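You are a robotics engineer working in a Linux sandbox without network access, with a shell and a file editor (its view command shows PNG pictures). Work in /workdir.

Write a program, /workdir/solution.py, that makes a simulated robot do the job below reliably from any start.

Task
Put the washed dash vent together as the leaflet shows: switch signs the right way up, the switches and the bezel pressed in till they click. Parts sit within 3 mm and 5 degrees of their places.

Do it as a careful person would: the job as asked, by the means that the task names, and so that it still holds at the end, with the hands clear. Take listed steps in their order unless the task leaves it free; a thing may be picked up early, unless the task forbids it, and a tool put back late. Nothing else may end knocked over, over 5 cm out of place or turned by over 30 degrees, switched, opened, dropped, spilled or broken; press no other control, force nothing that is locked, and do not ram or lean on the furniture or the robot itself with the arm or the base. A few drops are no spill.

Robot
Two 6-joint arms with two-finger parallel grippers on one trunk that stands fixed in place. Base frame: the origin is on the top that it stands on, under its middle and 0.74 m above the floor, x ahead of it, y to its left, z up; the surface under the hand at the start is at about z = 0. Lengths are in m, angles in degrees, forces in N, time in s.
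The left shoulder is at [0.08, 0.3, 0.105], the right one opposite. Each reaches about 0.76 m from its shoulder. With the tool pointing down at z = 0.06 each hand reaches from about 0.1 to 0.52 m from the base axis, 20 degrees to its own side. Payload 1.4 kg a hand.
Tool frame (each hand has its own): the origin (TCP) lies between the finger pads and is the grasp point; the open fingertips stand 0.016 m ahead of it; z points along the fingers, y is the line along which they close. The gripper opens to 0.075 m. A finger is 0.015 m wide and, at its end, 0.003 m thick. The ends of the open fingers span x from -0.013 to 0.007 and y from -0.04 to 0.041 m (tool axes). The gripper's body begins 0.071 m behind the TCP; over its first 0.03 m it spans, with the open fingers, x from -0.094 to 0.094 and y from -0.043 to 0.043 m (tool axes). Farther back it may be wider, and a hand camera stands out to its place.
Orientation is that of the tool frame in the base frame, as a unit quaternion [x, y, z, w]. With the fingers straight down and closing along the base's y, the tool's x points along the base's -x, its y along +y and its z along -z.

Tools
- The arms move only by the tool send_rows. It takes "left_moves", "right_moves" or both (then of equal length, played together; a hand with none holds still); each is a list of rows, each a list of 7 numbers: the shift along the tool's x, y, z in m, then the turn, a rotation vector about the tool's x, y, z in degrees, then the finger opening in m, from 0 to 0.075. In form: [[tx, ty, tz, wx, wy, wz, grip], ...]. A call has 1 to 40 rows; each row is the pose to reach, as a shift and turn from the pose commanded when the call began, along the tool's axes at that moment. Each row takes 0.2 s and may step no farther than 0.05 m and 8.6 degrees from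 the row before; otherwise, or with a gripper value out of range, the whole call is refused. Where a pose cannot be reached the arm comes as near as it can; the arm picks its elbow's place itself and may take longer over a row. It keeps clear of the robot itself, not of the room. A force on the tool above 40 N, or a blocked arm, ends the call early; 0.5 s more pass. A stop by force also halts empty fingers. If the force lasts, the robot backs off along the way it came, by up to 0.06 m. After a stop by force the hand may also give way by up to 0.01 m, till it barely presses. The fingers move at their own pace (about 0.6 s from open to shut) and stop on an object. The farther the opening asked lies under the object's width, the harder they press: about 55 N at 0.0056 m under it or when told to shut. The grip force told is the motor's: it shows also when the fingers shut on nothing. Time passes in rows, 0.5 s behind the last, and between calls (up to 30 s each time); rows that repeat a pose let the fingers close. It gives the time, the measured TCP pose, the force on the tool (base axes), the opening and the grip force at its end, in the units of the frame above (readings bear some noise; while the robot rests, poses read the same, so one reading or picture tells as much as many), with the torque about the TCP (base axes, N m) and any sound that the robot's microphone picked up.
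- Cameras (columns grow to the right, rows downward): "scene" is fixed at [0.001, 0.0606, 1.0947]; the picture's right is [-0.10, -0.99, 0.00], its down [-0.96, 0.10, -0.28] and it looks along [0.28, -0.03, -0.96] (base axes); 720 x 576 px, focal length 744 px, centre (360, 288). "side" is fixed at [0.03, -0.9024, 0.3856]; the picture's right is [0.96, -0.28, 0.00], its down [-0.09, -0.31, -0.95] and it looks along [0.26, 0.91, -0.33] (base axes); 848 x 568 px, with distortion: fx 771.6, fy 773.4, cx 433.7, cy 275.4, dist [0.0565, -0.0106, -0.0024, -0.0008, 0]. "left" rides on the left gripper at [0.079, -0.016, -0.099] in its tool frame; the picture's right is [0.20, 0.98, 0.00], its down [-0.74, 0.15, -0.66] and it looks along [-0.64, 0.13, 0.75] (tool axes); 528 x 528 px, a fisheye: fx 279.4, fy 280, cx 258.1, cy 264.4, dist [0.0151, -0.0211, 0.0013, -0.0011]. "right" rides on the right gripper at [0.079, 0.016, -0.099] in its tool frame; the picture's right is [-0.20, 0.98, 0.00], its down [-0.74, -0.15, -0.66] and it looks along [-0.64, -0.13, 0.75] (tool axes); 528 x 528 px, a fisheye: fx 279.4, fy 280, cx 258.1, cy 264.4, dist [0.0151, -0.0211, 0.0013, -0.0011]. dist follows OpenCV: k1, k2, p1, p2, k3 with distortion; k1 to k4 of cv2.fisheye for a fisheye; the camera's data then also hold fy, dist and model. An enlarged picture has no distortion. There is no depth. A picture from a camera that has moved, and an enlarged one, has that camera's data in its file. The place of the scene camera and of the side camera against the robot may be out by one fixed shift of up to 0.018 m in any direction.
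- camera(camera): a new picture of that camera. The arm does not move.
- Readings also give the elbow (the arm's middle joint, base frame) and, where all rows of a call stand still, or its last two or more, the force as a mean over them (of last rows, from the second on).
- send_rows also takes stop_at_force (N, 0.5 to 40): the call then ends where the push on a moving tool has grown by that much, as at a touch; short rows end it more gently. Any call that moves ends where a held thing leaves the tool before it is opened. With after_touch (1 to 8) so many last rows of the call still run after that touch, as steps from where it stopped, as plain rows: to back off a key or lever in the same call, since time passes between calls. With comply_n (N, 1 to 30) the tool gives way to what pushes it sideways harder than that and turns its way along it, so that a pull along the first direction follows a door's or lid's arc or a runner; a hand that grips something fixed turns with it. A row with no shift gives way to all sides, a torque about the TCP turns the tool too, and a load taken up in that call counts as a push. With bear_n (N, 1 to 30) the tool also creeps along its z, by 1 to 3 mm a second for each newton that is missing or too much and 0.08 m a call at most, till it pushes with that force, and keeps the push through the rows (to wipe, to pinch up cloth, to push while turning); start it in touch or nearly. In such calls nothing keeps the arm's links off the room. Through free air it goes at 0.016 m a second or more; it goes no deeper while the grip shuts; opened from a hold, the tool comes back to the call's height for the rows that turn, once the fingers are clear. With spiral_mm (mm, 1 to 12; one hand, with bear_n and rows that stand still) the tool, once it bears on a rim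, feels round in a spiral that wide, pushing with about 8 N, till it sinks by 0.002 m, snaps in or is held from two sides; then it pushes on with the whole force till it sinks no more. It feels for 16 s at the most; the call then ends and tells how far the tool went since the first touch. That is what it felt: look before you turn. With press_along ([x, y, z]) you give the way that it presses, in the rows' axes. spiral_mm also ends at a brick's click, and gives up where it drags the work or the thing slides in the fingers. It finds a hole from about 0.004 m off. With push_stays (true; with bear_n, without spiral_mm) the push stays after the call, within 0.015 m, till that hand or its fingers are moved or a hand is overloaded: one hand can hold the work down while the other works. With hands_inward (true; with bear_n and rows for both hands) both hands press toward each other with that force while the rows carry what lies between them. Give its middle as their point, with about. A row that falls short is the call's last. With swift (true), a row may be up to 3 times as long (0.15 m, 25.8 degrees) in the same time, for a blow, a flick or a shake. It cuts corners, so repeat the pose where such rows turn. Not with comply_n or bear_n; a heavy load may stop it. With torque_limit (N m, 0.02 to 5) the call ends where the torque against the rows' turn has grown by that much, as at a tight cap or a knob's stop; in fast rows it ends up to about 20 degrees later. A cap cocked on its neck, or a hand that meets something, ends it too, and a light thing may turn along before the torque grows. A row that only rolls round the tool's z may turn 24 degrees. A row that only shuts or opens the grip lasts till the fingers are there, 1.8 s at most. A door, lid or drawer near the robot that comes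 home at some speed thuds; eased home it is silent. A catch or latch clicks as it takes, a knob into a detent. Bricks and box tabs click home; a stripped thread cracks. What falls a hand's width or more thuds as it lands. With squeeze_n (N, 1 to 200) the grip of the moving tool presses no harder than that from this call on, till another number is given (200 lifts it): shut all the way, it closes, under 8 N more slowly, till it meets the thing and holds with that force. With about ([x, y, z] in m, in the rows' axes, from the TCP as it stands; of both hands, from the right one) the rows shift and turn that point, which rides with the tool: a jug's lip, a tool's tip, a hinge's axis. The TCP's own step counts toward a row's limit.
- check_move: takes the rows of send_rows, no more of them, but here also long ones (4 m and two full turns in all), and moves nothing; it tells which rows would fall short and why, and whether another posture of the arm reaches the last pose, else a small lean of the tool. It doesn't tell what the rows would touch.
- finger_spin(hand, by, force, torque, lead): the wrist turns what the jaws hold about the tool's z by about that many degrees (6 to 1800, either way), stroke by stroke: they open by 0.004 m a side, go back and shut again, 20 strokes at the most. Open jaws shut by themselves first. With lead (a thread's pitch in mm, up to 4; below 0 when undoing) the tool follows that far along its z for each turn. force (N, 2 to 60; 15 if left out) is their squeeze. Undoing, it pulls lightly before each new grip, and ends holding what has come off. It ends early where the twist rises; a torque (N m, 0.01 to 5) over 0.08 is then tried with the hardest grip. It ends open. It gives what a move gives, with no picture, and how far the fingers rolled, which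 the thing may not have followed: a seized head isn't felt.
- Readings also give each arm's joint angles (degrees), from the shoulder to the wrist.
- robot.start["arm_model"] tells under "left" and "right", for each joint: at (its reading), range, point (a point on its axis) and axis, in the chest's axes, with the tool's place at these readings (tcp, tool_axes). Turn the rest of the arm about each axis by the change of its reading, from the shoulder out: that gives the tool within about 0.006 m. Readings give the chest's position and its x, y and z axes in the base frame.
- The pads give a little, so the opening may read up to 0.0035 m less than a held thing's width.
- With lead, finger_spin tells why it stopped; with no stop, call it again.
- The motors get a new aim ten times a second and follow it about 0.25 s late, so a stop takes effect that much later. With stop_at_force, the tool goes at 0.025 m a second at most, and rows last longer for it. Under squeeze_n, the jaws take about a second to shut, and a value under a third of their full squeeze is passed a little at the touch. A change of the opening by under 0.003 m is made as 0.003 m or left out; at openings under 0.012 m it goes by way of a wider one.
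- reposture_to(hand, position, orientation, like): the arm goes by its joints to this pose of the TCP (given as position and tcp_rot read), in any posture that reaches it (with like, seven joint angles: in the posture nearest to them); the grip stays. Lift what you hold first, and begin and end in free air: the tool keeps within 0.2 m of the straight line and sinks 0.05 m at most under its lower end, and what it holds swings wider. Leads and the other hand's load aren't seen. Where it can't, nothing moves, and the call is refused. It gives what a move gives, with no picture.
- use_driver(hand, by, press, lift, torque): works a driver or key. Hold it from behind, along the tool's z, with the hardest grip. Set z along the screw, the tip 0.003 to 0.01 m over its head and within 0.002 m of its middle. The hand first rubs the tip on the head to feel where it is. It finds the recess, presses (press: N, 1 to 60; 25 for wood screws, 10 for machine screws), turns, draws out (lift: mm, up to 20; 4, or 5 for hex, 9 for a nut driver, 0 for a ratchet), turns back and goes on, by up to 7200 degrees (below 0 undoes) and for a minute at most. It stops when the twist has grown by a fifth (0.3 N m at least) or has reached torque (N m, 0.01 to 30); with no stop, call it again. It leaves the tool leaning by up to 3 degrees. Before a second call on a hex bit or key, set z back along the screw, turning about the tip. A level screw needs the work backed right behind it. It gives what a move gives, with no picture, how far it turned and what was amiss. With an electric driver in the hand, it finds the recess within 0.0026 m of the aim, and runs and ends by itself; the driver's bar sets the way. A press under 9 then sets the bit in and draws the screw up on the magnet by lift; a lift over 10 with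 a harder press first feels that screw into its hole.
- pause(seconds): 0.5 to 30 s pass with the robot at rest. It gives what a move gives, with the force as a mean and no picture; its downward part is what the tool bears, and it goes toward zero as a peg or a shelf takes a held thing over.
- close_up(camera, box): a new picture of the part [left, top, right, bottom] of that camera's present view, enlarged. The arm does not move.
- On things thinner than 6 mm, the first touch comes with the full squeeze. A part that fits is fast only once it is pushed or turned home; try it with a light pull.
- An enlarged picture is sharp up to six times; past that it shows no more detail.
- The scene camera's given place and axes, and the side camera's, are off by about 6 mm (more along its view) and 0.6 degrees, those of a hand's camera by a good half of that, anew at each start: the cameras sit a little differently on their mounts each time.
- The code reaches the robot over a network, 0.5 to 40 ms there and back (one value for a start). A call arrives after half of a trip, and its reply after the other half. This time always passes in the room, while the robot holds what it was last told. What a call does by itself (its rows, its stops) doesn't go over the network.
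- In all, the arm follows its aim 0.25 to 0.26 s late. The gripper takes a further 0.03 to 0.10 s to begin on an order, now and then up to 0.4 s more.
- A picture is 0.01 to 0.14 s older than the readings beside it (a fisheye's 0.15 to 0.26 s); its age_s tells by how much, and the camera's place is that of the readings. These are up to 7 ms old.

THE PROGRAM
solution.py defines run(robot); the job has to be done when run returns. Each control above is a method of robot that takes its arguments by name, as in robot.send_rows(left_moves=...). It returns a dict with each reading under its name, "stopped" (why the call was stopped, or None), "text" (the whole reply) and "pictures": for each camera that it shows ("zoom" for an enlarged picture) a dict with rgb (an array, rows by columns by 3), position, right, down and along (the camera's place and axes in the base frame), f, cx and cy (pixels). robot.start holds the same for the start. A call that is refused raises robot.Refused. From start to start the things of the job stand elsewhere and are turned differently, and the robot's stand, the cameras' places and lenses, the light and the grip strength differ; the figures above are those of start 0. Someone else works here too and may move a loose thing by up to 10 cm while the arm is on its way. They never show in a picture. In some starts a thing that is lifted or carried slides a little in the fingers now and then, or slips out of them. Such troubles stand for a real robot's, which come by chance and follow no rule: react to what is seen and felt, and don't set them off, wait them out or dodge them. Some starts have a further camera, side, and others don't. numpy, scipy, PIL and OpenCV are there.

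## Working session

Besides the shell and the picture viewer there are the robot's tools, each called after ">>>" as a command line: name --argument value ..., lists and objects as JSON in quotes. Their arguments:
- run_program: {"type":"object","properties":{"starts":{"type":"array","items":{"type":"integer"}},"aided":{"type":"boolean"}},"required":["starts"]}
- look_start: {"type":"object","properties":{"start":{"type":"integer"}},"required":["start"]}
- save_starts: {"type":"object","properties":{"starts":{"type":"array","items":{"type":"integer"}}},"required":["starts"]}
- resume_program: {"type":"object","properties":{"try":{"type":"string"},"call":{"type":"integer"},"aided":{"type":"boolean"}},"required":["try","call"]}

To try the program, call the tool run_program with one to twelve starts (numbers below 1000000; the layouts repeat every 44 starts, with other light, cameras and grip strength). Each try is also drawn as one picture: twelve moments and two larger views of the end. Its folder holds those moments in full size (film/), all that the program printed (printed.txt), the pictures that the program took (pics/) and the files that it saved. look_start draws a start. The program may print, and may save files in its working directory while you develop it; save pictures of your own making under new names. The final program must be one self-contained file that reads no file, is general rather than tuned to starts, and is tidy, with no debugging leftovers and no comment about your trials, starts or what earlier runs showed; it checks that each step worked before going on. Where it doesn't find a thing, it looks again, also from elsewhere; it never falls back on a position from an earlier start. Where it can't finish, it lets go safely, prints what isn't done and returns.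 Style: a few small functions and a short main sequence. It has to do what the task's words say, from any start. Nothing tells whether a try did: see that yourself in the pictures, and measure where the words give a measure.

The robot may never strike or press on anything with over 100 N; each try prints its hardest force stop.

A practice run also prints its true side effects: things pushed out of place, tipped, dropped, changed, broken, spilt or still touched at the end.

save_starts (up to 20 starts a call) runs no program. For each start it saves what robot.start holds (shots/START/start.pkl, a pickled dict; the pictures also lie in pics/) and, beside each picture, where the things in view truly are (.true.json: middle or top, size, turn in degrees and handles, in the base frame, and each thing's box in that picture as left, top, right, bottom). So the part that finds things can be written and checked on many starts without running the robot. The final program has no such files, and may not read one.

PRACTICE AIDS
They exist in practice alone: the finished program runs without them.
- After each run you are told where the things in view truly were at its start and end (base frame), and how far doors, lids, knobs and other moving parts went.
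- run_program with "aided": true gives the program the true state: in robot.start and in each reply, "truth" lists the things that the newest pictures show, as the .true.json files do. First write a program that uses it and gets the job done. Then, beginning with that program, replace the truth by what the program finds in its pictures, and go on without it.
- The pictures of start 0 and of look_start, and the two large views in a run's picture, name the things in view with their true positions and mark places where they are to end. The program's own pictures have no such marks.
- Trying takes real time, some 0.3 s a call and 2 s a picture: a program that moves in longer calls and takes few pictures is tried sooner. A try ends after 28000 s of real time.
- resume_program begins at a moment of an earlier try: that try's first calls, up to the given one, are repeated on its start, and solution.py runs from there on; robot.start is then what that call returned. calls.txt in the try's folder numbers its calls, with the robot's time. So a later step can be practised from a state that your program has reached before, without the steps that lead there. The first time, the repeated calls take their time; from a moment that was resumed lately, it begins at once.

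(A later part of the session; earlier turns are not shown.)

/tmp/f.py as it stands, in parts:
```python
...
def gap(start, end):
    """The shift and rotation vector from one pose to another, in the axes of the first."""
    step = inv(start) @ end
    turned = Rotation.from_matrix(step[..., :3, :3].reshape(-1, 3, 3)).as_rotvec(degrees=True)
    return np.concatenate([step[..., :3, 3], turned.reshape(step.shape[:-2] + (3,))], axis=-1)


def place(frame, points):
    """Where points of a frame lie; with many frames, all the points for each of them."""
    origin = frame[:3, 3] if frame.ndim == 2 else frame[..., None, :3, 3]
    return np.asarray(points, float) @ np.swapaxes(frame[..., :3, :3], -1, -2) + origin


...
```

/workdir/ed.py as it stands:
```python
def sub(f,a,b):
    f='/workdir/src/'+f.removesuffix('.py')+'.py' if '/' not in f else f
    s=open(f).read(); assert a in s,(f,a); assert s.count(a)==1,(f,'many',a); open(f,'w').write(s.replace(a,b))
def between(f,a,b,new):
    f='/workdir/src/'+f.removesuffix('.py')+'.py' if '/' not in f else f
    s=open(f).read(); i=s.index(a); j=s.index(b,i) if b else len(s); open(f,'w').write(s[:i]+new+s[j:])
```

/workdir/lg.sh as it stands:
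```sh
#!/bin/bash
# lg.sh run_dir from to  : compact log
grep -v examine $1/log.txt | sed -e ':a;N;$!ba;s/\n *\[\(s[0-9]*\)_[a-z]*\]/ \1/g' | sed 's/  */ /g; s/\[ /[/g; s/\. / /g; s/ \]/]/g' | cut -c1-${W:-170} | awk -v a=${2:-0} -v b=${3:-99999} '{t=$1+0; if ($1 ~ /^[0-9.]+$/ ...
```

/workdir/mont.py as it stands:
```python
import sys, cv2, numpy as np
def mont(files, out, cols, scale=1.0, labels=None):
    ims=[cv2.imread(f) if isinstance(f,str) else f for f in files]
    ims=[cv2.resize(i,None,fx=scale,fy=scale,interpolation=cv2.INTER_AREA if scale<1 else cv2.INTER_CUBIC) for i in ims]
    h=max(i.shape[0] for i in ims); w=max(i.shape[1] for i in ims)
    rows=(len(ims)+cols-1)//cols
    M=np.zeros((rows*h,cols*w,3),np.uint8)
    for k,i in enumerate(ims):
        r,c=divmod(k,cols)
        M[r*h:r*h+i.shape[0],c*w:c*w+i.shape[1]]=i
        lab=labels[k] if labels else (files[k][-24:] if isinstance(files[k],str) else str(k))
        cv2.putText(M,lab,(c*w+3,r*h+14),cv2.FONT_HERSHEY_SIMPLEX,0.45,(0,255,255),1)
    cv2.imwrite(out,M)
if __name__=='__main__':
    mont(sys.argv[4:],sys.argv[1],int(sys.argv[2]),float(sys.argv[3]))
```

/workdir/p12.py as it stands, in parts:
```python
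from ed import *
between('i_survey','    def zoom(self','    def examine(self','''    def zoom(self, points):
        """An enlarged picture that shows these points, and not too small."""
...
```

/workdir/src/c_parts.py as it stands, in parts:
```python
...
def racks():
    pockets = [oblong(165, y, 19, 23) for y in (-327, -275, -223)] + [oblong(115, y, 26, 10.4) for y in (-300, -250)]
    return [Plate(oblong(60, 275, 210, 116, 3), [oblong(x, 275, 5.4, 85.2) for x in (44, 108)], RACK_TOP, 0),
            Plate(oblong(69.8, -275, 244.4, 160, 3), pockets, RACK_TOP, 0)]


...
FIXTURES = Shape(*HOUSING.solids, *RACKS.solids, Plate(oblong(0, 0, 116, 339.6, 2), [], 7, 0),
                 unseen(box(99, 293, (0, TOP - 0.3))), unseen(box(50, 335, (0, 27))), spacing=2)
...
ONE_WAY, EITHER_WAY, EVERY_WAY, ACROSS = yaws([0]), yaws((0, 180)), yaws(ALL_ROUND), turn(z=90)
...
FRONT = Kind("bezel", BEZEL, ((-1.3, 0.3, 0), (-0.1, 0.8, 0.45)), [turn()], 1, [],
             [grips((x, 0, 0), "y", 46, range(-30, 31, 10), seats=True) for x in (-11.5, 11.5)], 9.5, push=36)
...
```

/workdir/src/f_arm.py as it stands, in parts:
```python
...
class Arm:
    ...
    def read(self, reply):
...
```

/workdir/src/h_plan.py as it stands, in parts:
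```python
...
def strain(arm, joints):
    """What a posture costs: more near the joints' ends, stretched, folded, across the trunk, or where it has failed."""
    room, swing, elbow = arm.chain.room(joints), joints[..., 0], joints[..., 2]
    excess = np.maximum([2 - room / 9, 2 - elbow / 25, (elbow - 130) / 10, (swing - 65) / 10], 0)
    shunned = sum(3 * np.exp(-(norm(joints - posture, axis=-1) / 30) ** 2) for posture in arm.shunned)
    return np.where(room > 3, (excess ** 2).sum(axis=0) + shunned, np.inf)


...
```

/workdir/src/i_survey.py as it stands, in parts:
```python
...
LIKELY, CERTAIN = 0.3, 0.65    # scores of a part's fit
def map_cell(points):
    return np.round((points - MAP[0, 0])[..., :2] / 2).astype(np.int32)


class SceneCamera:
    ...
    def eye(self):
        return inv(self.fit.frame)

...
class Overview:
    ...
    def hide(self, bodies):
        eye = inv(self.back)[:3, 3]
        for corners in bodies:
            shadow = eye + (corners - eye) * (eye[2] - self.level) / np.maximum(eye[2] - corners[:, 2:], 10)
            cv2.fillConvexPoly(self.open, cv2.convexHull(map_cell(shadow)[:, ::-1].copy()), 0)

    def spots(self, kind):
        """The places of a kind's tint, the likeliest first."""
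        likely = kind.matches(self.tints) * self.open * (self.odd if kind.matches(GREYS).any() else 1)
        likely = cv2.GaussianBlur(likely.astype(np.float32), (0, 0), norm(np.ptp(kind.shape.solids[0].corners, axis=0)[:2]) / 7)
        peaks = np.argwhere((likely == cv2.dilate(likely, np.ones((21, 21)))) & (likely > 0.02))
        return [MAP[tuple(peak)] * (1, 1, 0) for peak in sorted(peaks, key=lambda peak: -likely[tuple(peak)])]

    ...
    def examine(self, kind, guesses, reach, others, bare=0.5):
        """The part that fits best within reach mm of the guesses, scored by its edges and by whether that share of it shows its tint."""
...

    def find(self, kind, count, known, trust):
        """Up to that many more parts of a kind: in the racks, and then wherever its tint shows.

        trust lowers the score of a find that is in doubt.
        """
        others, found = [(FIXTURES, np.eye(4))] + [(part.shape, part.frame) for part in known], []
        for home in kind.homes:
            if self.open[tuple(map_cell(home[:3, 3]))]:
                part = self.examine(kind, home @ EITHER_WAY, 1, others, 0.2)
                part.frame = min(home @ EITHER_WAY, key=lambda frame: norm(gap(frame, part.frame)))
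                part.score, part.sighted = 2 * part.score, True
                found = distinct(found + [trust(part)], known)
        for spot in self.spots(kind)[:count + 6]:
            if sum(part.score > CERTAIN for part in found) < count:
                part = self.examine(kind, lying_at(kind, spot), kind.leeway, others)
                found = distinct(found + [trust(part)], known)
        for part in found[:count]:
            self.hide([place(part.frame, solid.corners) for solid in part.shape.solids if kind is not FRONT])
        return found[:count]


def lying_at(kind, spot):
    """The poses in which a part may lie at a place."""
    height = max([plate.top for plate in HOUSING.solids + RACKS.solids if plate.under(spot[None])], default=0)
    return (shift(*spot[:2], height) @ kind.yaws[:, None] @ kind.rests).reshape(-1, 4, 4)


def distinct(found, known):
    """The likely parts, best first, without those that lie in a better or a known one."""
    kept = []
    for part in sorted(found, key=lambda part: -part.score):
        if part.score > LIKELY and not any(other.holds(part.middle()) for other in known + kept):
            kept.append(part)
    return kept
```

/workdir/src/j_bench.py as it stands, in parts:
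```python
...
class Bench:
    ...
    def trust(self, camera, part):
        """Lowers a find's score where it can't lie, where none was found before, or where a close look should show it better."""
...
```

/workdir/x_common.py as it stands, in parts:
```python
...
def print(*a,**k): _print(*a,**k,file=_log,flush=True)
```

```bash
cd /workdir && cat > t73.py <<'EOF'
import re,glob,sys,numpy as np
rows=[]
for f in sorted(glob.glob('runs/0[456]*_start*/log.txt')):
    if int(f[5:8])<48: continue
    L=open(f).read().splitlines()
    for i,l in enumerate(L):
        m=re.match(r'\s*([\d.]+)\s+sight (.*?) ([\d.]+) ([\d.]+) (\d+) \[(.*?)\] TRUE \[(.*?)\] err \[(.*?)\] tilt (\d+)/(\d+)',l)
        if m and m[2]!='any':
            anyl='sight any' in L[i-1]
            err=np.array(m[8].split(),float); t=np.array(m[7].split(),float)
            rows.append((f[5:-8],float(m[1]),m[2],float(m[3]),float(m[4]),int(m[5]),np.linalg.norm(err),anyl,t,int(m[9]),int(m[10])))
print(len(rows))
A=[r for r in rows if r[7]]
good=[r for r in A if r[6]<9]; bad=[r for r in A if r[6]>=9]
print('any: good',len(good),'bad',len(bad))
print('good with low least:')
for r in sorted(good,key=lambda r:r[4])[:30]: print('  ',r[0],r[1],r[2],r[3],r[4],r[5],'%.1f'%r[6],r[8],r[9],r[10])
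print('bad accepted:')
for r in sorted(bad,key=lambda r:-r[4]):
    if r[4]>=0.25 and (r[3]+r[4])/2*min(1,r[5]/50)>=0.35: print('  ',r[0],r[1],r[2],r[3],r[4],r[5],'%.1f'%r[6],r[8],r[9],r[10])
EOF
python3 t73.py | cut -c1-130
```

```text
3191
any: good 746 bad 108
good with low least:
   061_start100 754.2 thumbwheel 0.0 0.0 0 0.1 [  70. -103.   15.] 0 0
   061_start158 440.0 slider vane 0.99 0.0 13 5.4 [-224.  118.    4.] 83 81
   061_start158 214.8 short vane 0.59 0.19 208 4.0 [ -30. -275.   16.] 0 1
   063_start120 84.5 short vane 0.23 0.19 102 8.4 [   1. -274.   15.] 11 3
   061_start158 1093.3 hazard switch 0.22 0.21 421 3.1 [ 327. -184.   14.] 0 1
   063_start175 857.3 thumbwheel 0.28 0.24 178 8.4 [-242.  -67.   15.] 56 58
   048_start66 218.6 short vane 0.59 0.35 168 3.0 [  66. -275.   16.] 0 1
   052_start94 501.1 slider vane 0.61 0.37 299 3.6 [-123.  194.    4.] 83 83
   058_start40 634.9 slider vane 0.63 0.37 284 1.2 [-63. 193.   6.] 94 85
   063_start129 824.1 thumbwheel 0.39 0.38 174 0.1 [ -91. -217.   15.] 0 1
   049_start77 911.2 thumbwheel 0.43 0.39 178 6.8 [-139. -244.   15.] 0 68
   058_start40 843.1 slider vane 0.44 0.39 97 5.4 [-63. 193.   6.] 94 84
   052_start107 587.6 slider vane 0.44 0.4 295 1.6 [-174.  121.    4.] 83 82
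   058_start40 925.7 slider vane 0.46 0.4 113 4.3 [-63. 193.   6.] 94 87
   061_start100 297.2 slider vane 0.44 0.41 295 1.8 [256.  91.   4.] 83 79
   063_start208 462.1 slider vane 0.45 0.41 290 5.8 [-225.  349.    4.] 83 85
   052_start107 633.7 slider vane 0.57 0.42 308 2.2 [-152.  155.    4.] 83 81
   053_start118 428.8 slider vane 0.49 0.42 331 3.2 [-63. 184.   7.] 69 74
   063_start130 1196.6 slider vane 0.65 0.42 331 1.4 [-53. 195.   4.] 83 70
   063_start208 444.7 slider vane 0.48 0.42 329 3.3 [-225.  349.    4.] 83 85
   049_start76 606.8 slider vane 0.49 0.43 285 0.9 [-178.  329.    4.] 83 82
   059_start40 511.3 slider vane 0.48 0.43 312 8.1 [-98. 238.   4.] 83 86
   061_start106 629.1 slider vane 0.47 0.43 303 7.1 [182. 338.   4.] 83 85
   063_start164 601.6 slider vane 0.45 0.43 296 8.1 [-249.  342.    4.] 83 77
   061_start106 610.6 slider vane 0.47 0.44 317 8.1 [193. 289.   4.] 83 87
   048_start61 621.5 slider vane 0.57 0.45 308 5.7 [232. 245.   4.] 83 83
   048_start65 385.8 slider vane 0.67 0.45 328 1.0 [-90. 105.   6.] 94 84
   052_start95 456.0 slider vane 0.46 0.45 308 1.4 [-186.  138.    4.] 83 84
   058_start40 618.2 slider vane 0.48 0.45 211 3.1 [-63. 193.   6.] 94 85
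   058_start40 982.4 slider vane 0.5 0.45 292 2.3 [-63. 193.   6.] 94 88
bad accepted:
   049_start74 1624.8 bezel 0.97 0.96 500 11.0 [107. -32.  13.] 176 4
   049_start74 1347.3 bezel 0.97 0.95 500 11.2 [107. -32.  13.] 176 4
   049_start74 1352.8 bezel 0.96 0.95 500 11.1 [107. -32.  13.] 176 4
   049_start74 1455.0 bezel 0.96 0.95 500 11.1 [107. -32.  13.] 176 4
   049_start74 1764.3 bezel 0.96 0.95 500 10.7 [107. -32.  13.] 176 4
   049_start74 1801.3 bezel 0.97 0.95 500 11.0 [107. -32.  13.] 176 4
   049_start74 1422.0 bezel 0.95 0.94 500 11.0 [107. -32.  13.] 176 4
   049_start74 1587.5 bezel 0.96 0.94 500 11.1 [107. -32.  13.] 176 4
   049_start74 1672.7 bezel 0.96 0.94 500 10.6 [107. -32.  13.] 176 4
   049_start74 1927.3 bezel 0.94 0.93 500 11.2 [107. -32.  13.] 176 4
   049_start74 1501.6 bezel 0.92 0.91 500 10.7 [107. -32.  13.] 176 4
   049_start74 1549.8 bezel 0.93 0.91 500 10.7 [107. -32.  13.] 176 4
   049_start74 1891.3 bezel 0.93 0.91 500 10.8 [107. -32.  13.] 176 4
   049_start74 1946.3 bezel 0.92 0.91 500 10.9 [110. -25.  13.] 176 4
   049_start74 1838.6 bezel 0.94 0.9 500 10.9 [107. -32.  13.] 176 4
   049_start74 1711.8 bezel 0.9 0.89 500 11.0 [107. -32.  13.] 176 4
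   049_start74 1965.4 bezel 0.89 0.86 500 11.2 [110. -25.  13.] 176 3
   049_start74 1481.7 bezel 0.88 0.84 500 11.6 [107. -32.  13.] 176 3
   049_start74 1529.8 bezel 0.89 0.84 500 10.7 [107. -32.  13.] 176 4
   049_start74 1579.2 bezel 0.89 0.84 500 10.7 [107. -32.  13.] 176 4
   049_start74 1616.5 bezel 0.88 0.84 500 11.6 [107. -32.  13.] 176 3
   049_start74 1744.5 bezel 0.87 0.84 500 11.7 [107. -32.  13.] 176 3
   049_start74 1870.9 bezel 0.87 0.84 500 11.5 [107. -32.  13.] 176 3
   049_start74 1920.3 bezel 0.88 0.84 500 11.7 [107. -32.  13.] 176 3
   049_start74 1653.5 bezel 0.88 0.83 500 11.2 [107. -32.  13.] 176 4
   063_start120 1858.4 long vane 0.88 0.83 201 162.9 [23. 67. 60.] 0 91
   049_start74 1793.9 bezel 0.87 0.82 500 11.6 [107. -32.  13.] 176 3
   049_start74 1703.8 bezel 0.86 0.8 500 10.8 [107. -32.  13.] 176 4
   049_start74 1448.4 bezel 0.85 0.79 500 10.8 [107. -32.  13.] 176 4
   049_start74 1830.2 bezel 0.85 0.79 500 11.4 [107. -32.  13.] 176 4
   049_start74 1403.1 bezel 0.85 0.78 500 10.8 [107. -32.  13.] 176 4
   052_start114 1272.8 hazard switch 0.78 0.76 438 11.8 [ 327. -184.   14.] 0 0
   048_start88 235.6 short vane 0.75 0.73 211 13.4 [  66. -275.   16.] 0 6
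   063_start164 589.9 slider vane 0.7 0.67 331 11.5 [-249.  342.    4.] 83 78
   063_start120 635.7 short vane 0.67 0.58 189 185.3 [ 0. 86. 31.] 0 0
   063_start130 181.3 short vane 0.72 0.58 260 9.8 [ -30. -275.   16.] 0 5
   049_start77 440.4 slider vane 0.7 0.55 311 9.1 [307. 294.   4.] 83 81
   052_start114 509.4 slider vane 0.57 0.55 143 13.1 [-224.  118.    4.] 83 82
   058_start42 770.2 long vane 0.78 0.52 54 57.4 [ 76. 275.  17.] 0 94
   048_start88 345.1 short vane 0.77 0.5 184 10.6 [  67. -275.   15.] 11 0
   063_start130 1215.5 slider vane 0.73 0.5 75 36.1 [-46. 193.   4.] 83 81
   049_start67 1220.1 lock switch 0.77 0.48 59 329.2 [ 207. -218.   14.] 0 74
   052_start114 256.9 short vane 0.82 0.48 187 13.8 [  66. -275.   16.] 0 4
   063_start120 520.9 short vane 0.76 0.48 193 38.9 [   1. -274.   15.] 11 9
   063_start130 1296.6 slider vane 0.53 0.48 327 13.0 [-88. 191.   4.] 83 87
   063_start120 649.5 short vane 0.73 0.46 159 186.7 [ 0. 86. 31.] 0 1
   048_start62 265.5 slider vane 0.74 0.41 46 14.5 [  4. 190.   4.] 83 14
   058_start39 341.1 short vane 0.81 0.41 181 10.5 [ -30. -275.   16.] 0 3
   063_start120 2233.1 long vane 0.63 0.41 154 167.2 [23. 67. 60.] 0 2
   063_start120 570.2 short vane 0.96 0.39 69 126.0 [ -1. -48.  31.] 0 90
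   061_start158 524.5 slider vane 0.37 0.34 318 12.3 [-192.   92.    4.] 83 83
   063_start120 2198.5 long vane 0.55 0.34 170 163.2 [23. 67. 60.] 0 2
   063_start130 821.8 short vane 0.54 0.34 261 212.1 [ 0. 86. 31.] 0 3
   063_start120 1553.6 long vane 0.7 0.33 132 136.0 [ 23. -68.  60.] 0 99
   049_start67 1304.8 lock switch 0.62 0.31 185 86.6 [ 207. -218.   14.] 0 72
   063_start120 1813.0 long vane 0.66 0.31 287 316.7 [-54. 390.   2.] 90 0
   063_start120 403.3 short vane 0.99 0.3 73 125.0 [ 0. 86. 31.] 0 87
   063_start120 1724.2 long vane 0.67 0.3 271 317.1 [-54. 390.   2.] 90 74
   049_start67 1261.8 lock switch 0.62 0.29 141 321.9 [ 207. -218.   14.] 0 71
   063_start120 1699.3 long vane 0.69 0.28 283 318.3 [-54. 390.   2.] 90 5
   063_start120 1932.0 long vane 0.61 0.28 287 317.0 [-54. 390.   2.] 90 73
   063_start130 863.0 short vane 0.77 0.28 64 127.0 [  65. -275.   15.] 11 89
   063_start120 1720.1 long vane 0.63 0.27 270 322.3 [-54. 390.   2.] 90 74
   063_start120 1936.3 long vane 0.69 0.27 283 322.8 [-54. 390.   2.] 90 72
   049_start67 1175.5 lock switch 0.58 0.26 161 332.3 [ 207. -218.   14.] 0 77
   063_start120 1816.3 long vane 0.63 0.26 282 323.5 [-54. 390.   2.] 90 4
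   063_start120 1702.5 long vane 0.65 0.25 272 320.5 [-54. 390.   2.] 90 12
```

```bash
cd /workdir && for p in "061_start100 297.2" "063_start208 444.7" "061_start106 610.6" "063_start164 601.6"; do set -- $p; W=150 ./lg.sh runs/$1 $(python3 -c "print($2-1)") $(python3 -c "print($2+25)") | grep -v "reach \[" | head -12; echo; done; cat sn.py
```

```text
 297.2 locate left 0.00 0.00 0 [-0 -0 0 0 0 0.]
 297.2 sight any 0.43 0.30 first 0.44 0.41
 297.2 sight slider vane 0.44 0.41 295 [-1.4 -1.1 -2.2 -0.1 1.4 1.1] TRUE [256 91 4.] err [-1.3 -1.2 -0.5] tilt 83/79 yaw 89 s043
 297.2 plan slider vane cost 8.1 first 2.3
 297.2 pick slider vane left [263.8 89.5 5.2] width 25.0 tool z [-0 -0.1 -10] (0, 0)
 307.6 locate left 0.77 0.70 414 [-0.7 0.1 -0.2 -0.1 -0.2 -0.3]
 307.6 sight any 0.56 0.51 first 0.63 0.60
 307.6 sight slider vane 0.63 0.60 328 [1.6 2.8 -1.1 0.5 0.6 1.2] TRUE [256 91 4.] err [0.2 1.5 0.1] tilt 83/79 yaw 89 s044
 311.8 sight slider vane 0.69 0.64 315 [0 -0.2 -1.4 0.8 -0.1 0.4] TRUE [256 91 4.] err [0.2 1.3 -0.5] tilt 83/80 yaw 89 s045
 315.9 SETBACK Setback("the left hand doesn't get to the slider vane") [('install', 1953), ('advance', 1923), ('pick', 1710), ('come_to', 1703)]

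 444.7 locate left 0.73 0.67 304 [1.7 -1.1 0.8 0.1 0.5 0.1]
 444.7 sight any 0.57 0.32 first 0.48 0.42
 444.7 sight slider vane 0.48 0.42 329 [7.4 -10.9 -0.9 -0.2 0.1 -0.4] TRUE [-225 349 4.] err [2.9 1 -1.1] tilt 83/85 yaw -94 s052
 449.9 plan slider vane cost 8.9 first 1.5
 449.9 pick slider vane left [-231.3 350.9 3.6] width 25.0 tool z [0 0.1 -10] (0, 0)
 462.1 locate left 0.79 0.65 40 [0 0 0 0 -0 0.]
 462.1 sight any 0.46 0.42 first 0.45 0.41
 462.1 sight slider vane 0.45 0.41 290 [2.5 0.9 -0.1 0.1 1.7 -0.2] TRUE [-225 349 4.] err [5.4 2.2 -0.3] tilt 83/85 yaw -94 s053
 466.1 sight slider vane 0.51 0.48 290 [-1.4 -0.1 -0.6 -0 0.1 -0] TRUE [-225 349 4.] err [4 2.1 -0.7] tilt 83/85 yaw -94 s054

 610.6 locate left 0.93 0.86 402 [0.2 -0.1 -0.3 0 0 0.1]
 610.6 sight any 0.47 0.44 first 0.45 0.41
 610.6 sight slider vane 0.47 0.44 317 [-6.8 -1.2 -5.3 3.4 14.8 2.8] TRUE [193 289 4.] err [1.9 6 -5.1] tilt 83/87 yaw 109 s071
 610.6 awkward 21.5
 610.6 pushes 1020 [4.4 4.7 4.8 4.9 5 5.1 5.3 5.4 5.5 5.6]
 610.6 pushes 1020 [4.4 4.7 4.8 4.9 5 5.1 5.3 5.4 5.5 5.6]
 610.6 pick slider vane left [203.5 298.3 -0.7] width 0.0 tool z [-0 0 -10.] (0, 0)
 614.1 locate left 0.92 0.90 500 [0.6 -0.1 0 0 0.1 -0]
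 614.1 sight any 0.55 0.54 first 0.64 0.51
 614.1 sight slider vane 0.64 0.51 151 [-3.1 -4.4 -0.4 -1.1 -1.2 -1.9] TRUE [193 289 4.] err [-1.3 1.8 -0.5] tilt 83/86 yaw 109 s072
 616.5 sight slider vane 0.65 0.60 82 [0.4 -1.1 0.1 0.8 0.6 1] TRUE [193 289 4.] err [-0.8 0.5 0] tilt 83/87 yaw 109 s073
 619.0 push [0 70 0.]

 601.6 locate left 0.84 0.66 28 [0 -0 0 0 0 0.]
 601.6 sight any 0.51 0.46 first 0.45 0.43
 601.6 sight slider vane 0.45 0.43 296 [-3.7 -1.5 -0.1 -0.2 -0.8 1.6] TRUE [-249 342 4.] err [7.4 -1 3.2] tilt 83/77 yaw -94 s067
 605.5 sight slider vane 0.64 0.61 307 [-2.2 0.7 -1.6 -0.4 0.3 -0.1] TRUE [-249 342 4.] err [5.2 -0.2 0.5] tilt 83/77 yaw -94 s068
 611.2 closed 23.8 of 25.0
 613.7 hold wider 0.79 0.76 235 first 0.66 0.59
 613.7 hold 0.79 0.76 235 [-1.1 -0.7 -0.8 -10.2 0.3 -2.2] op 23.8 TRUE [-246 343 56.] err [4.9 -0.4 0.9] tilt 82/79 yaw -94 s069
 613.7 plan slider vane cost 12.3 first 0.0
 613.7 put down slider vane [-42.1 409.5 4.9]
 622.8 locate left 0.74 0.71 263 [-0.5 0.7 -0.6 -0.2 0.1 0.2]
 622.8 hold wider 0.59 0.58 234 first 0.59 0.57
 622.8 hold 0.59 0.57 234 [-0 0 -0.1 -0.1 0.2 0.4] op 23.8 TRUE [-51 404 58.] err [2.8 0.9 1.5] tilt 82/78 yaw 120 s070

import sys,glob
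from mont import mont
d=sys.argv[1]; fs=[glob.glob('%s/s%03d_*.jpg'%(d,int(k)))[0] for k in sys.argv[2:]]
mont(fs,'v/a.png',min(4,len(fs)),0.85 if len(fs)>3 else 1,[f.split('/')[-1] for f in fs])
```

```bash
cd /workdir && python3 - <<'EOF'
from mont import mont
fs=['runs/061_start100/s043_sight.jpg','runs/063_start208/s052_sight.jpg','runs/063_start208/s054_sight.jpg','runs/061_start106/s071_sight.jpg','runs/063_start164/s067_sight.jpg','runs/063_start164/s068_sight.jpg']
mont(fs,'v/a.png',3,1,[f[5:] for f in fs])
EOF
```

```text
(no output)
```

View /workdir/v/a.png

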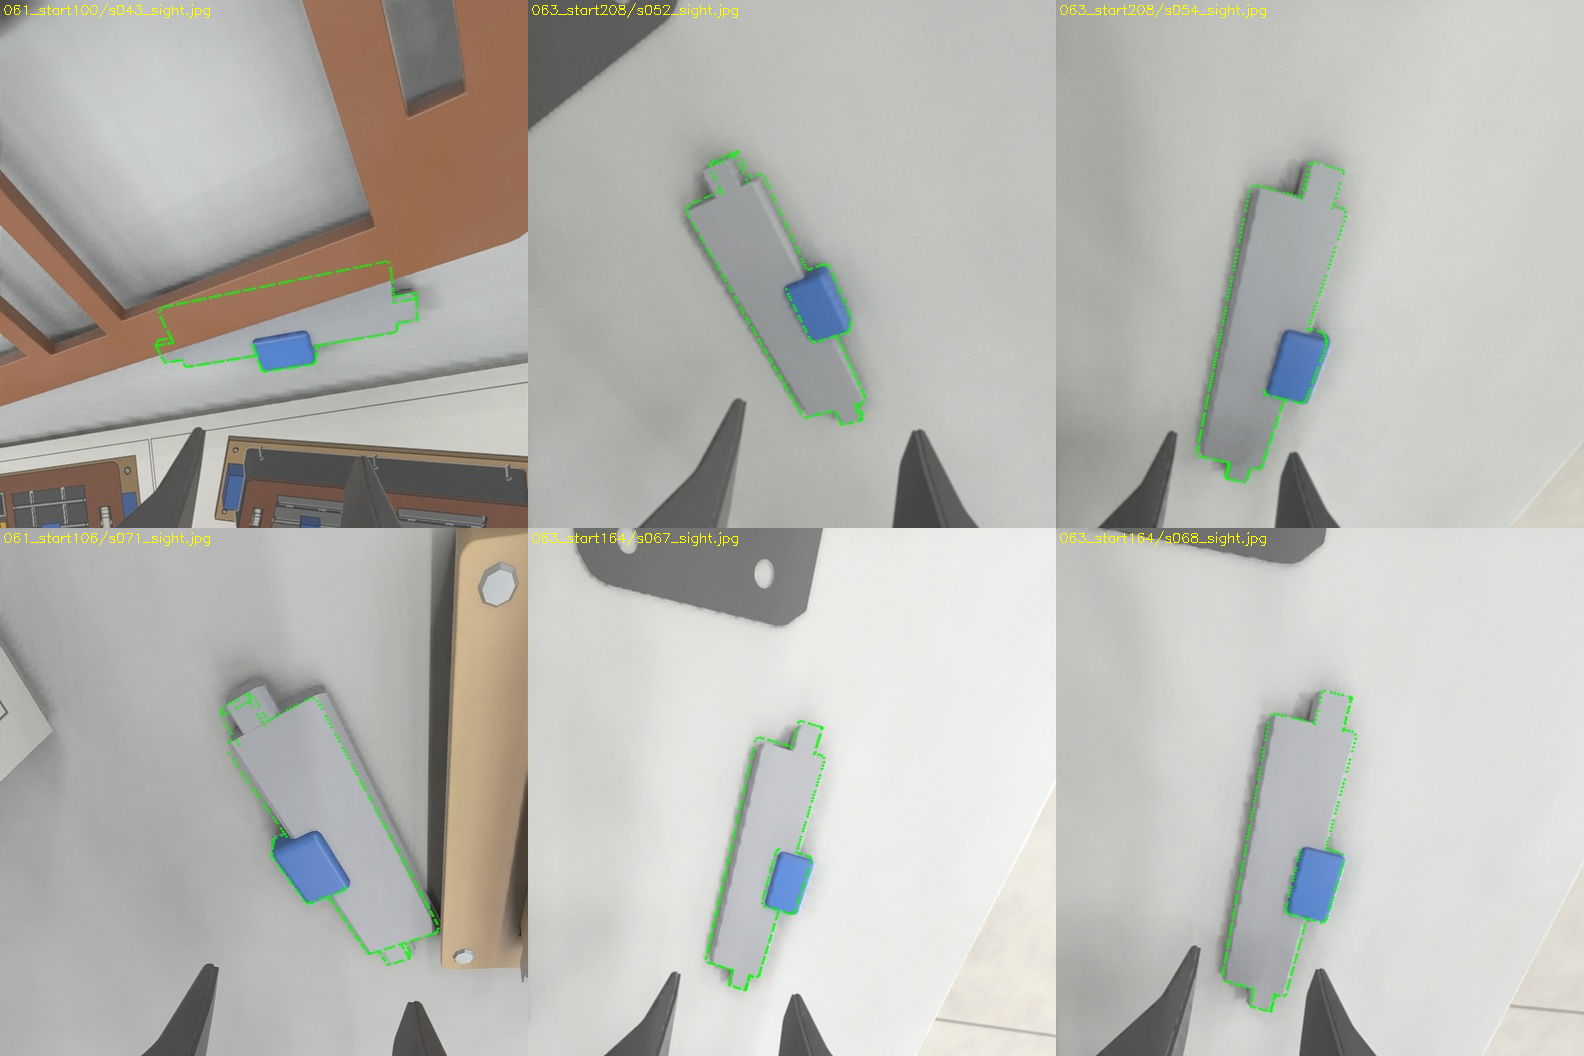

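```bash
cd /workdir && grep -l "png" t5*.py t6*.py t7*.py | head; cat lib.py | head -40; cat build.py final.py ed.py; cat x_r1.py
```

```text
t52.py
t54.py
t62.py
import glob, json, os, pickle, sys, time
for _f in sorted(glob.glob('/workdir/src/*.py')):
    exec(compile(open(_f).read(), _f, 'exec'))
from mont import mont
np.set_printoptions(precision=2, suppress=True, linewidth=170)
def loadpic(path):
    c=json.load(open(path.replace('.png','.json')))
    c['rgb']=cv2.imread(path)[:,:,::-1].copy(); return Picture(c)
def draw(pic, items, others=(), scale=1, gain=1.0, crop=None):
    im=cv2.resize(np.clip(pic.rgb[:,:,::-1]*float(gain),0,255).astype(np.uint8),None,fx=scale,fy=scale,interpolation=cv2.INTER_CUBIC)
    cols=[(0,255,0),(255,0,255),(0,255,255),(255,255,0),(0,0,255)]
    for k,(shape,frame) in enumerate(items):
        seen,px,n=pic.edges_of(shape,frame,others,most=3000)
        for u in (px+0.5)*scale-0.5:
            cv2.circle(im,(int(round(u[0]*16)),int(round(u[1]*16))),8,cols[k%5],-1,cv2.LINE_AA,4)
    if crop: im=im[int(crop[1]*scale):int(crop[3]*scale),int(crop[0]*scale):int(crop[2]*scale)]
    return im
def calib(make, par, free, views, spread=(30,30,30,5,5,5), rounds=3, verbose=True):
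    """views: list of [picture, frame, others]; make(par)->Shape. Optimises poses and the free parameters."""
    from scipy.spatial import cKDTree
    par=dict(par)
    for rd in range(rounds):
        shape=make(par); shapes=[make({**par,k:par[k]+0.05}) for k in free]
        H=np.eye(len(free))*1e-2; b=np.zeros(len(free)); sup=[]
        for v in views:
            pic,frame,others=v
            f=fit_edges(pic,shape,frame,np.diag(np.square(spread)*1.),others,(4,2,2)); v[1]=frame=f.frame; sup.append(f.support)
            seen,px,n=pic.edges_of(shape,frame,others,most=3000)
            off,st=pic.crossings(px,n,4); w0=(2.0 if rd<rounds-2 else 1.0)
            vo=st*np.exp(-.5*(off/w0)**2); be=np.arange(len(vo)),vo.argmax(1); w=vo[be]; e=off[be]
            P=shape.points[seen]
            Jp=np.array([((pic.project(place(frame@twist(0.01*s),P))-px)*n).sum(1) for s in np.eye(6)]).T/0.01
            Jg=[]
            for s2 in shapes:
                feat=lambda s,i=slice(None): np.c_[s.points[i],3*np.abs(s.along[i]),3*(s.one[i]+s.two[i])]
                _,j=cKDTree(feat(s2)).query(feat(shape,seen))
                d=s2.points[j]-P; d-=(d*s2.along[j]).sum(1)[:,None]*s2.along[j]
                d[norm(d,axis=1)>0.2]=0
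                Jg.append(((pic.project(place(frame,P+d))-px)*n).sum(1)/0.05)
            Jg=np.array(Jg).T
import sys,glob
parts=[f for f in sorted(glob.glob('/workdir/src/*.py'))]
txt='\n'.join(open(f).read().rstrip('\n')+'\n' for f in parts)
for extra in sys.argv[1:]: txt+='\n\n'+open(extra).read()
open('/workdir/solution.py','w').write(txt)
print(len(txt.splitlines()),'lines')
"""Builds the tidy solution.py from src, without the development lines."""
import glob,re,sys,ast
out=[]
for f in sorted(glob.glob('/workdir/src/*.py')):
    for l in open(f).read().rstrip('\n').split('\n'):
        if re.match(r'\s*(note|snap)\(',l) or ' and note(' in l or l.strip()=='before = arm.tool()' or l.rstrip().endswith('#dev'): continue
        out.append(l)
    out.append('')
txt='\n'.join(out)
assert not re.search(r'\b(note|snap|vs|keep)\(|traceback',txt), re.search(r'.*(\b(note|snap|vs|keep)\(|traceback).*',txt)
ast.parse(txt)
open(sys.argv[1] if len(sys.argv)>1 else '/workdir/solution.py','w').write(txt); print(len(txt.splitlines()),'lines')
def sub(f,a,b):
    f='/workdir/src/'+f.removesuffix('.py')+'.py' if '/' not in f else f
    s=open(f).read(); assert a in s,(f,a); assert s.count(a)==1,(f,'many',a); open(f,'w').write(s.replace(a,b))
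def between(f,a,b,new):
    f='/workdir/src/'+f.removesuffix('.py')+'.py' if '/' not in f else f
    s=open(f).read(); i=s.index(a); j=s.index(b,i) if b else len(s); open(f,'w').write(s[:i]+new+s[j:])
_run=run; _persist=persist
def persist(bench,action,*a,**k):
    r=_persist(bench,action,*a,**k)
    if action is install: note('done' if r else 'FAILED',a[0].name,a[1][:2,3],'real %.0f'%(time.time()-_t0)); keep(bench)
    return r
def run(robot): _run(Spy(robot))
```

```bash
cd /workdir && cat t62.py | head -30; cp -r src bak/src_062_copy 2>/dev/null; ls bak | tail -8
```

```text
import sys; ARGS=sys.argv[1:]; sys.argv=['x']
exec(open('solution.py').read().replace("sys.stderr=_log",""))
import glob, json, collections, multiprocessing as mp
class R: 
    start={}; Refused=Exception
V=bool(ARGS)
def note(*a):
    if V: print(*a)
def load(f):
    d=json.load(open(f[:-4]+'.json')); d['rgb']=cv2.imread(f)[:,:,::-1]; return d
num=lambda s:int(s.split('/')[-1].split('_')[0])
def one(d):
    st=sorted(glob.glob(d+'/state_*.pkl'),key=lambda s:int(s.split('_')[-1][:-4]))
    bench=restore(R(),st[0])
    sc=sorted(glob.glob(d+'/pics/*_scene.png'),key=num)[1]; n=num(sc); zs=[]
    for k in range(n+1,n+40):
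        f=d+'/pics/%03d_zoom.png'%k
        if not os.path.exists(f): break
        zs.append(load(f))
    wide=load(sc)
    def look(points=None):
        cam=bench.scene
        if points is None: cam.take(Picture(wide)); return cam.wide
        for z in sorted(zs,key=lambda z:-z['f']):
            p=Picture(z)
            if p.inside(p.project(place(cam.fit.frame,points))).all(): return p
        u=cam.wide.project(place(cam.fit.frame,points)); S=cam.wide.size; share=np.clip((np.ptp(u,axis=0)/S).max(),1/6,1); c=np.clip((u.max(0)+u.min(0)-share*S)/2,0,S-share*S); k=1/share
        z=dict(wide,f=wide['f']*k,cx=(wide['cx']-c[0])*k,cy=(wide['cy']-c[1])*k)
        z['rgb']=cv2.warpAffine(wide['rgb'].copy(),np.array([[k,0,(0.5-c[0])*k-0.5],[0,k,(0.5-c[1])*k-0.5]]),tuple(S.tolist()),flags=cv2.INTER_CUBIC); return Picture(z)
    bench.scene.look=look; bench.parts=[]; bench.missed=[]; bench.dropped=False
src_048
src_052
src_057
src_060
src_062
src_062_copy
src_pre10
src_pre13
```

```bash
cd /workdir && rm -rf bak/src_062_copy && python3 - <<'EOF'
from ed import *
sub('h_plan','2 - elbow / 25, ','(42 - elbow) / 8, ')
between('i_survey','    def find(self, kind, count, known, trust):','def lying_at','''    def racked(self, kind, others):
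        """What shows of a kind at its places in the racks."""
        for home in kind.homes:
            if self.open[tuple(map_cell(home[:3, 3]))]:
                part = self.examine(kind, home @ EITHER_WAY, 1, others, 0.2)
                part.frame = min(home @ EITHER_WAY, key=lambda frame: norm(gap(frame, part.frame)))
                part.score, part.sighted = 2 * part.score, True
                yield part

    def find(self, kind, count, known, trust, in_racks):
        """Up to that many more parts of a kind: plainly in the racks, or else wherever its tint shows.

        trust lowers the score of a find that is in doubt.
        """
        others = [(FIXTURES, np.eye(4))] + [(part.shape, part.frame) for part in known]
        found = distinct(map(trust, self.racked(kind, others)), known)
        for spot in self.spots(kind)[:count + 6]:
            if sum(part.score > CERTAIN for part in found) < count:
                part = self.examine(kind, lying_at(kind, spot), kind.leeway, others)
                found = distinct(found + [trust(part)], known)
        for part in found[:count]:
            self.hide([place(part.frame, solid.corners) for solid in part.shape.solids if kind is not FRONT])
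        return found[:count]


''')
EOF
git -C /workdir status 2>/dev/null | head -1; sed -n 95,145p src/i_survey.py
```

```text
        reach *= picture.focal[0] / norm(place(self.back, points.mean(axis=0)))
        fit = search_edges(picture, kind.shape, self.back @ guesses, reach, doubt,
                           [(shape, self.back @ frame) for shape, frame in others], tries=6)
        corners = kind.shape.solids[0].corners
        skin = picture.project(place(fit.frame, 0.75 * corners + 0.25 * corners.mean(axis=0)))
        tinted = kind.matches(np.log(picture.sample(skin[None])) @ TINTS - self.table).mean()
        part = Part(kind, inv(self.back) @ fit.frame)
        part.score = fit.score * min(1, tinted / bare) * min(1, fit.count / len(kind.shape.points) / 0.15)
        note("   examine", kind.name, part.frame[:3, 3], "support %.2f %.2f tint %.2f count %.2f" % (fit.support, fit.least, tinted, fit.count / len(kind.shape.points)))
        return part

    def racked(self, kind, others):
        """What shows of a kind at its places in the racks."""
        for home in kind.homes:
            if self.open[tuple(map_cell(home[:3, 3]))]:
                part = self.examine(kind, home @ EITHER_WAY, 1, others, 0.2)
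                part.frame = min(home @ EITHER_WAY, key=lambda frame: norm(gap(frame, part.frame)))
                part.score, part.sighted = 2 * part.score, True
                yield part

    def find(self, kind, count, known, trust, in_racks):
        """Up to that many more parts of a kind: plainly in the racks, or else wherever its tint shows.

        trust lowers the score of a find that is in doubt.
        """
        others = [(FIXTURES, np.eye(4))] + [(part.shape, part.frame) for part in known]
        found = distinct(map(trust, self.racked(kind, others)), known)
        for spot in self.spots(kind)[:count + 6]:
            if sum(part.score > CERTAIN for part in found) < count:
                part = self.examine(kind, lying_at(kind, spot), kind.leeway, others)
                found = distinct(found + [trust(part)], known)
        for part in found[:count]:
            self.hide([place(part.frame, solid.corners) for solid in part.shape.solids if kind is not FRONT])
        return found[:count]


def lying_at(kind, spot):
    """The poses in which a part may lie at a place."""
    height = max([plate.top for plate in HOUSING.solids + RACKS.solids if plate.under(spot[None])], default=0)
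    return (shift(*spot[:2], height) @ kind.yaws[:, None] @ kind.rests).reshape(-1, 4, 4)


def distinct(found, known):
    """The likely parts, best first, without those that lie in a better or a known one."""
    kept = []
    for part in sorted(found, key=lambda part: -part.score):
        if part.score > LIKELY and not any(other.holds(part.middle()) for other in known + kept):
            kept.append(part)
    return kept
```

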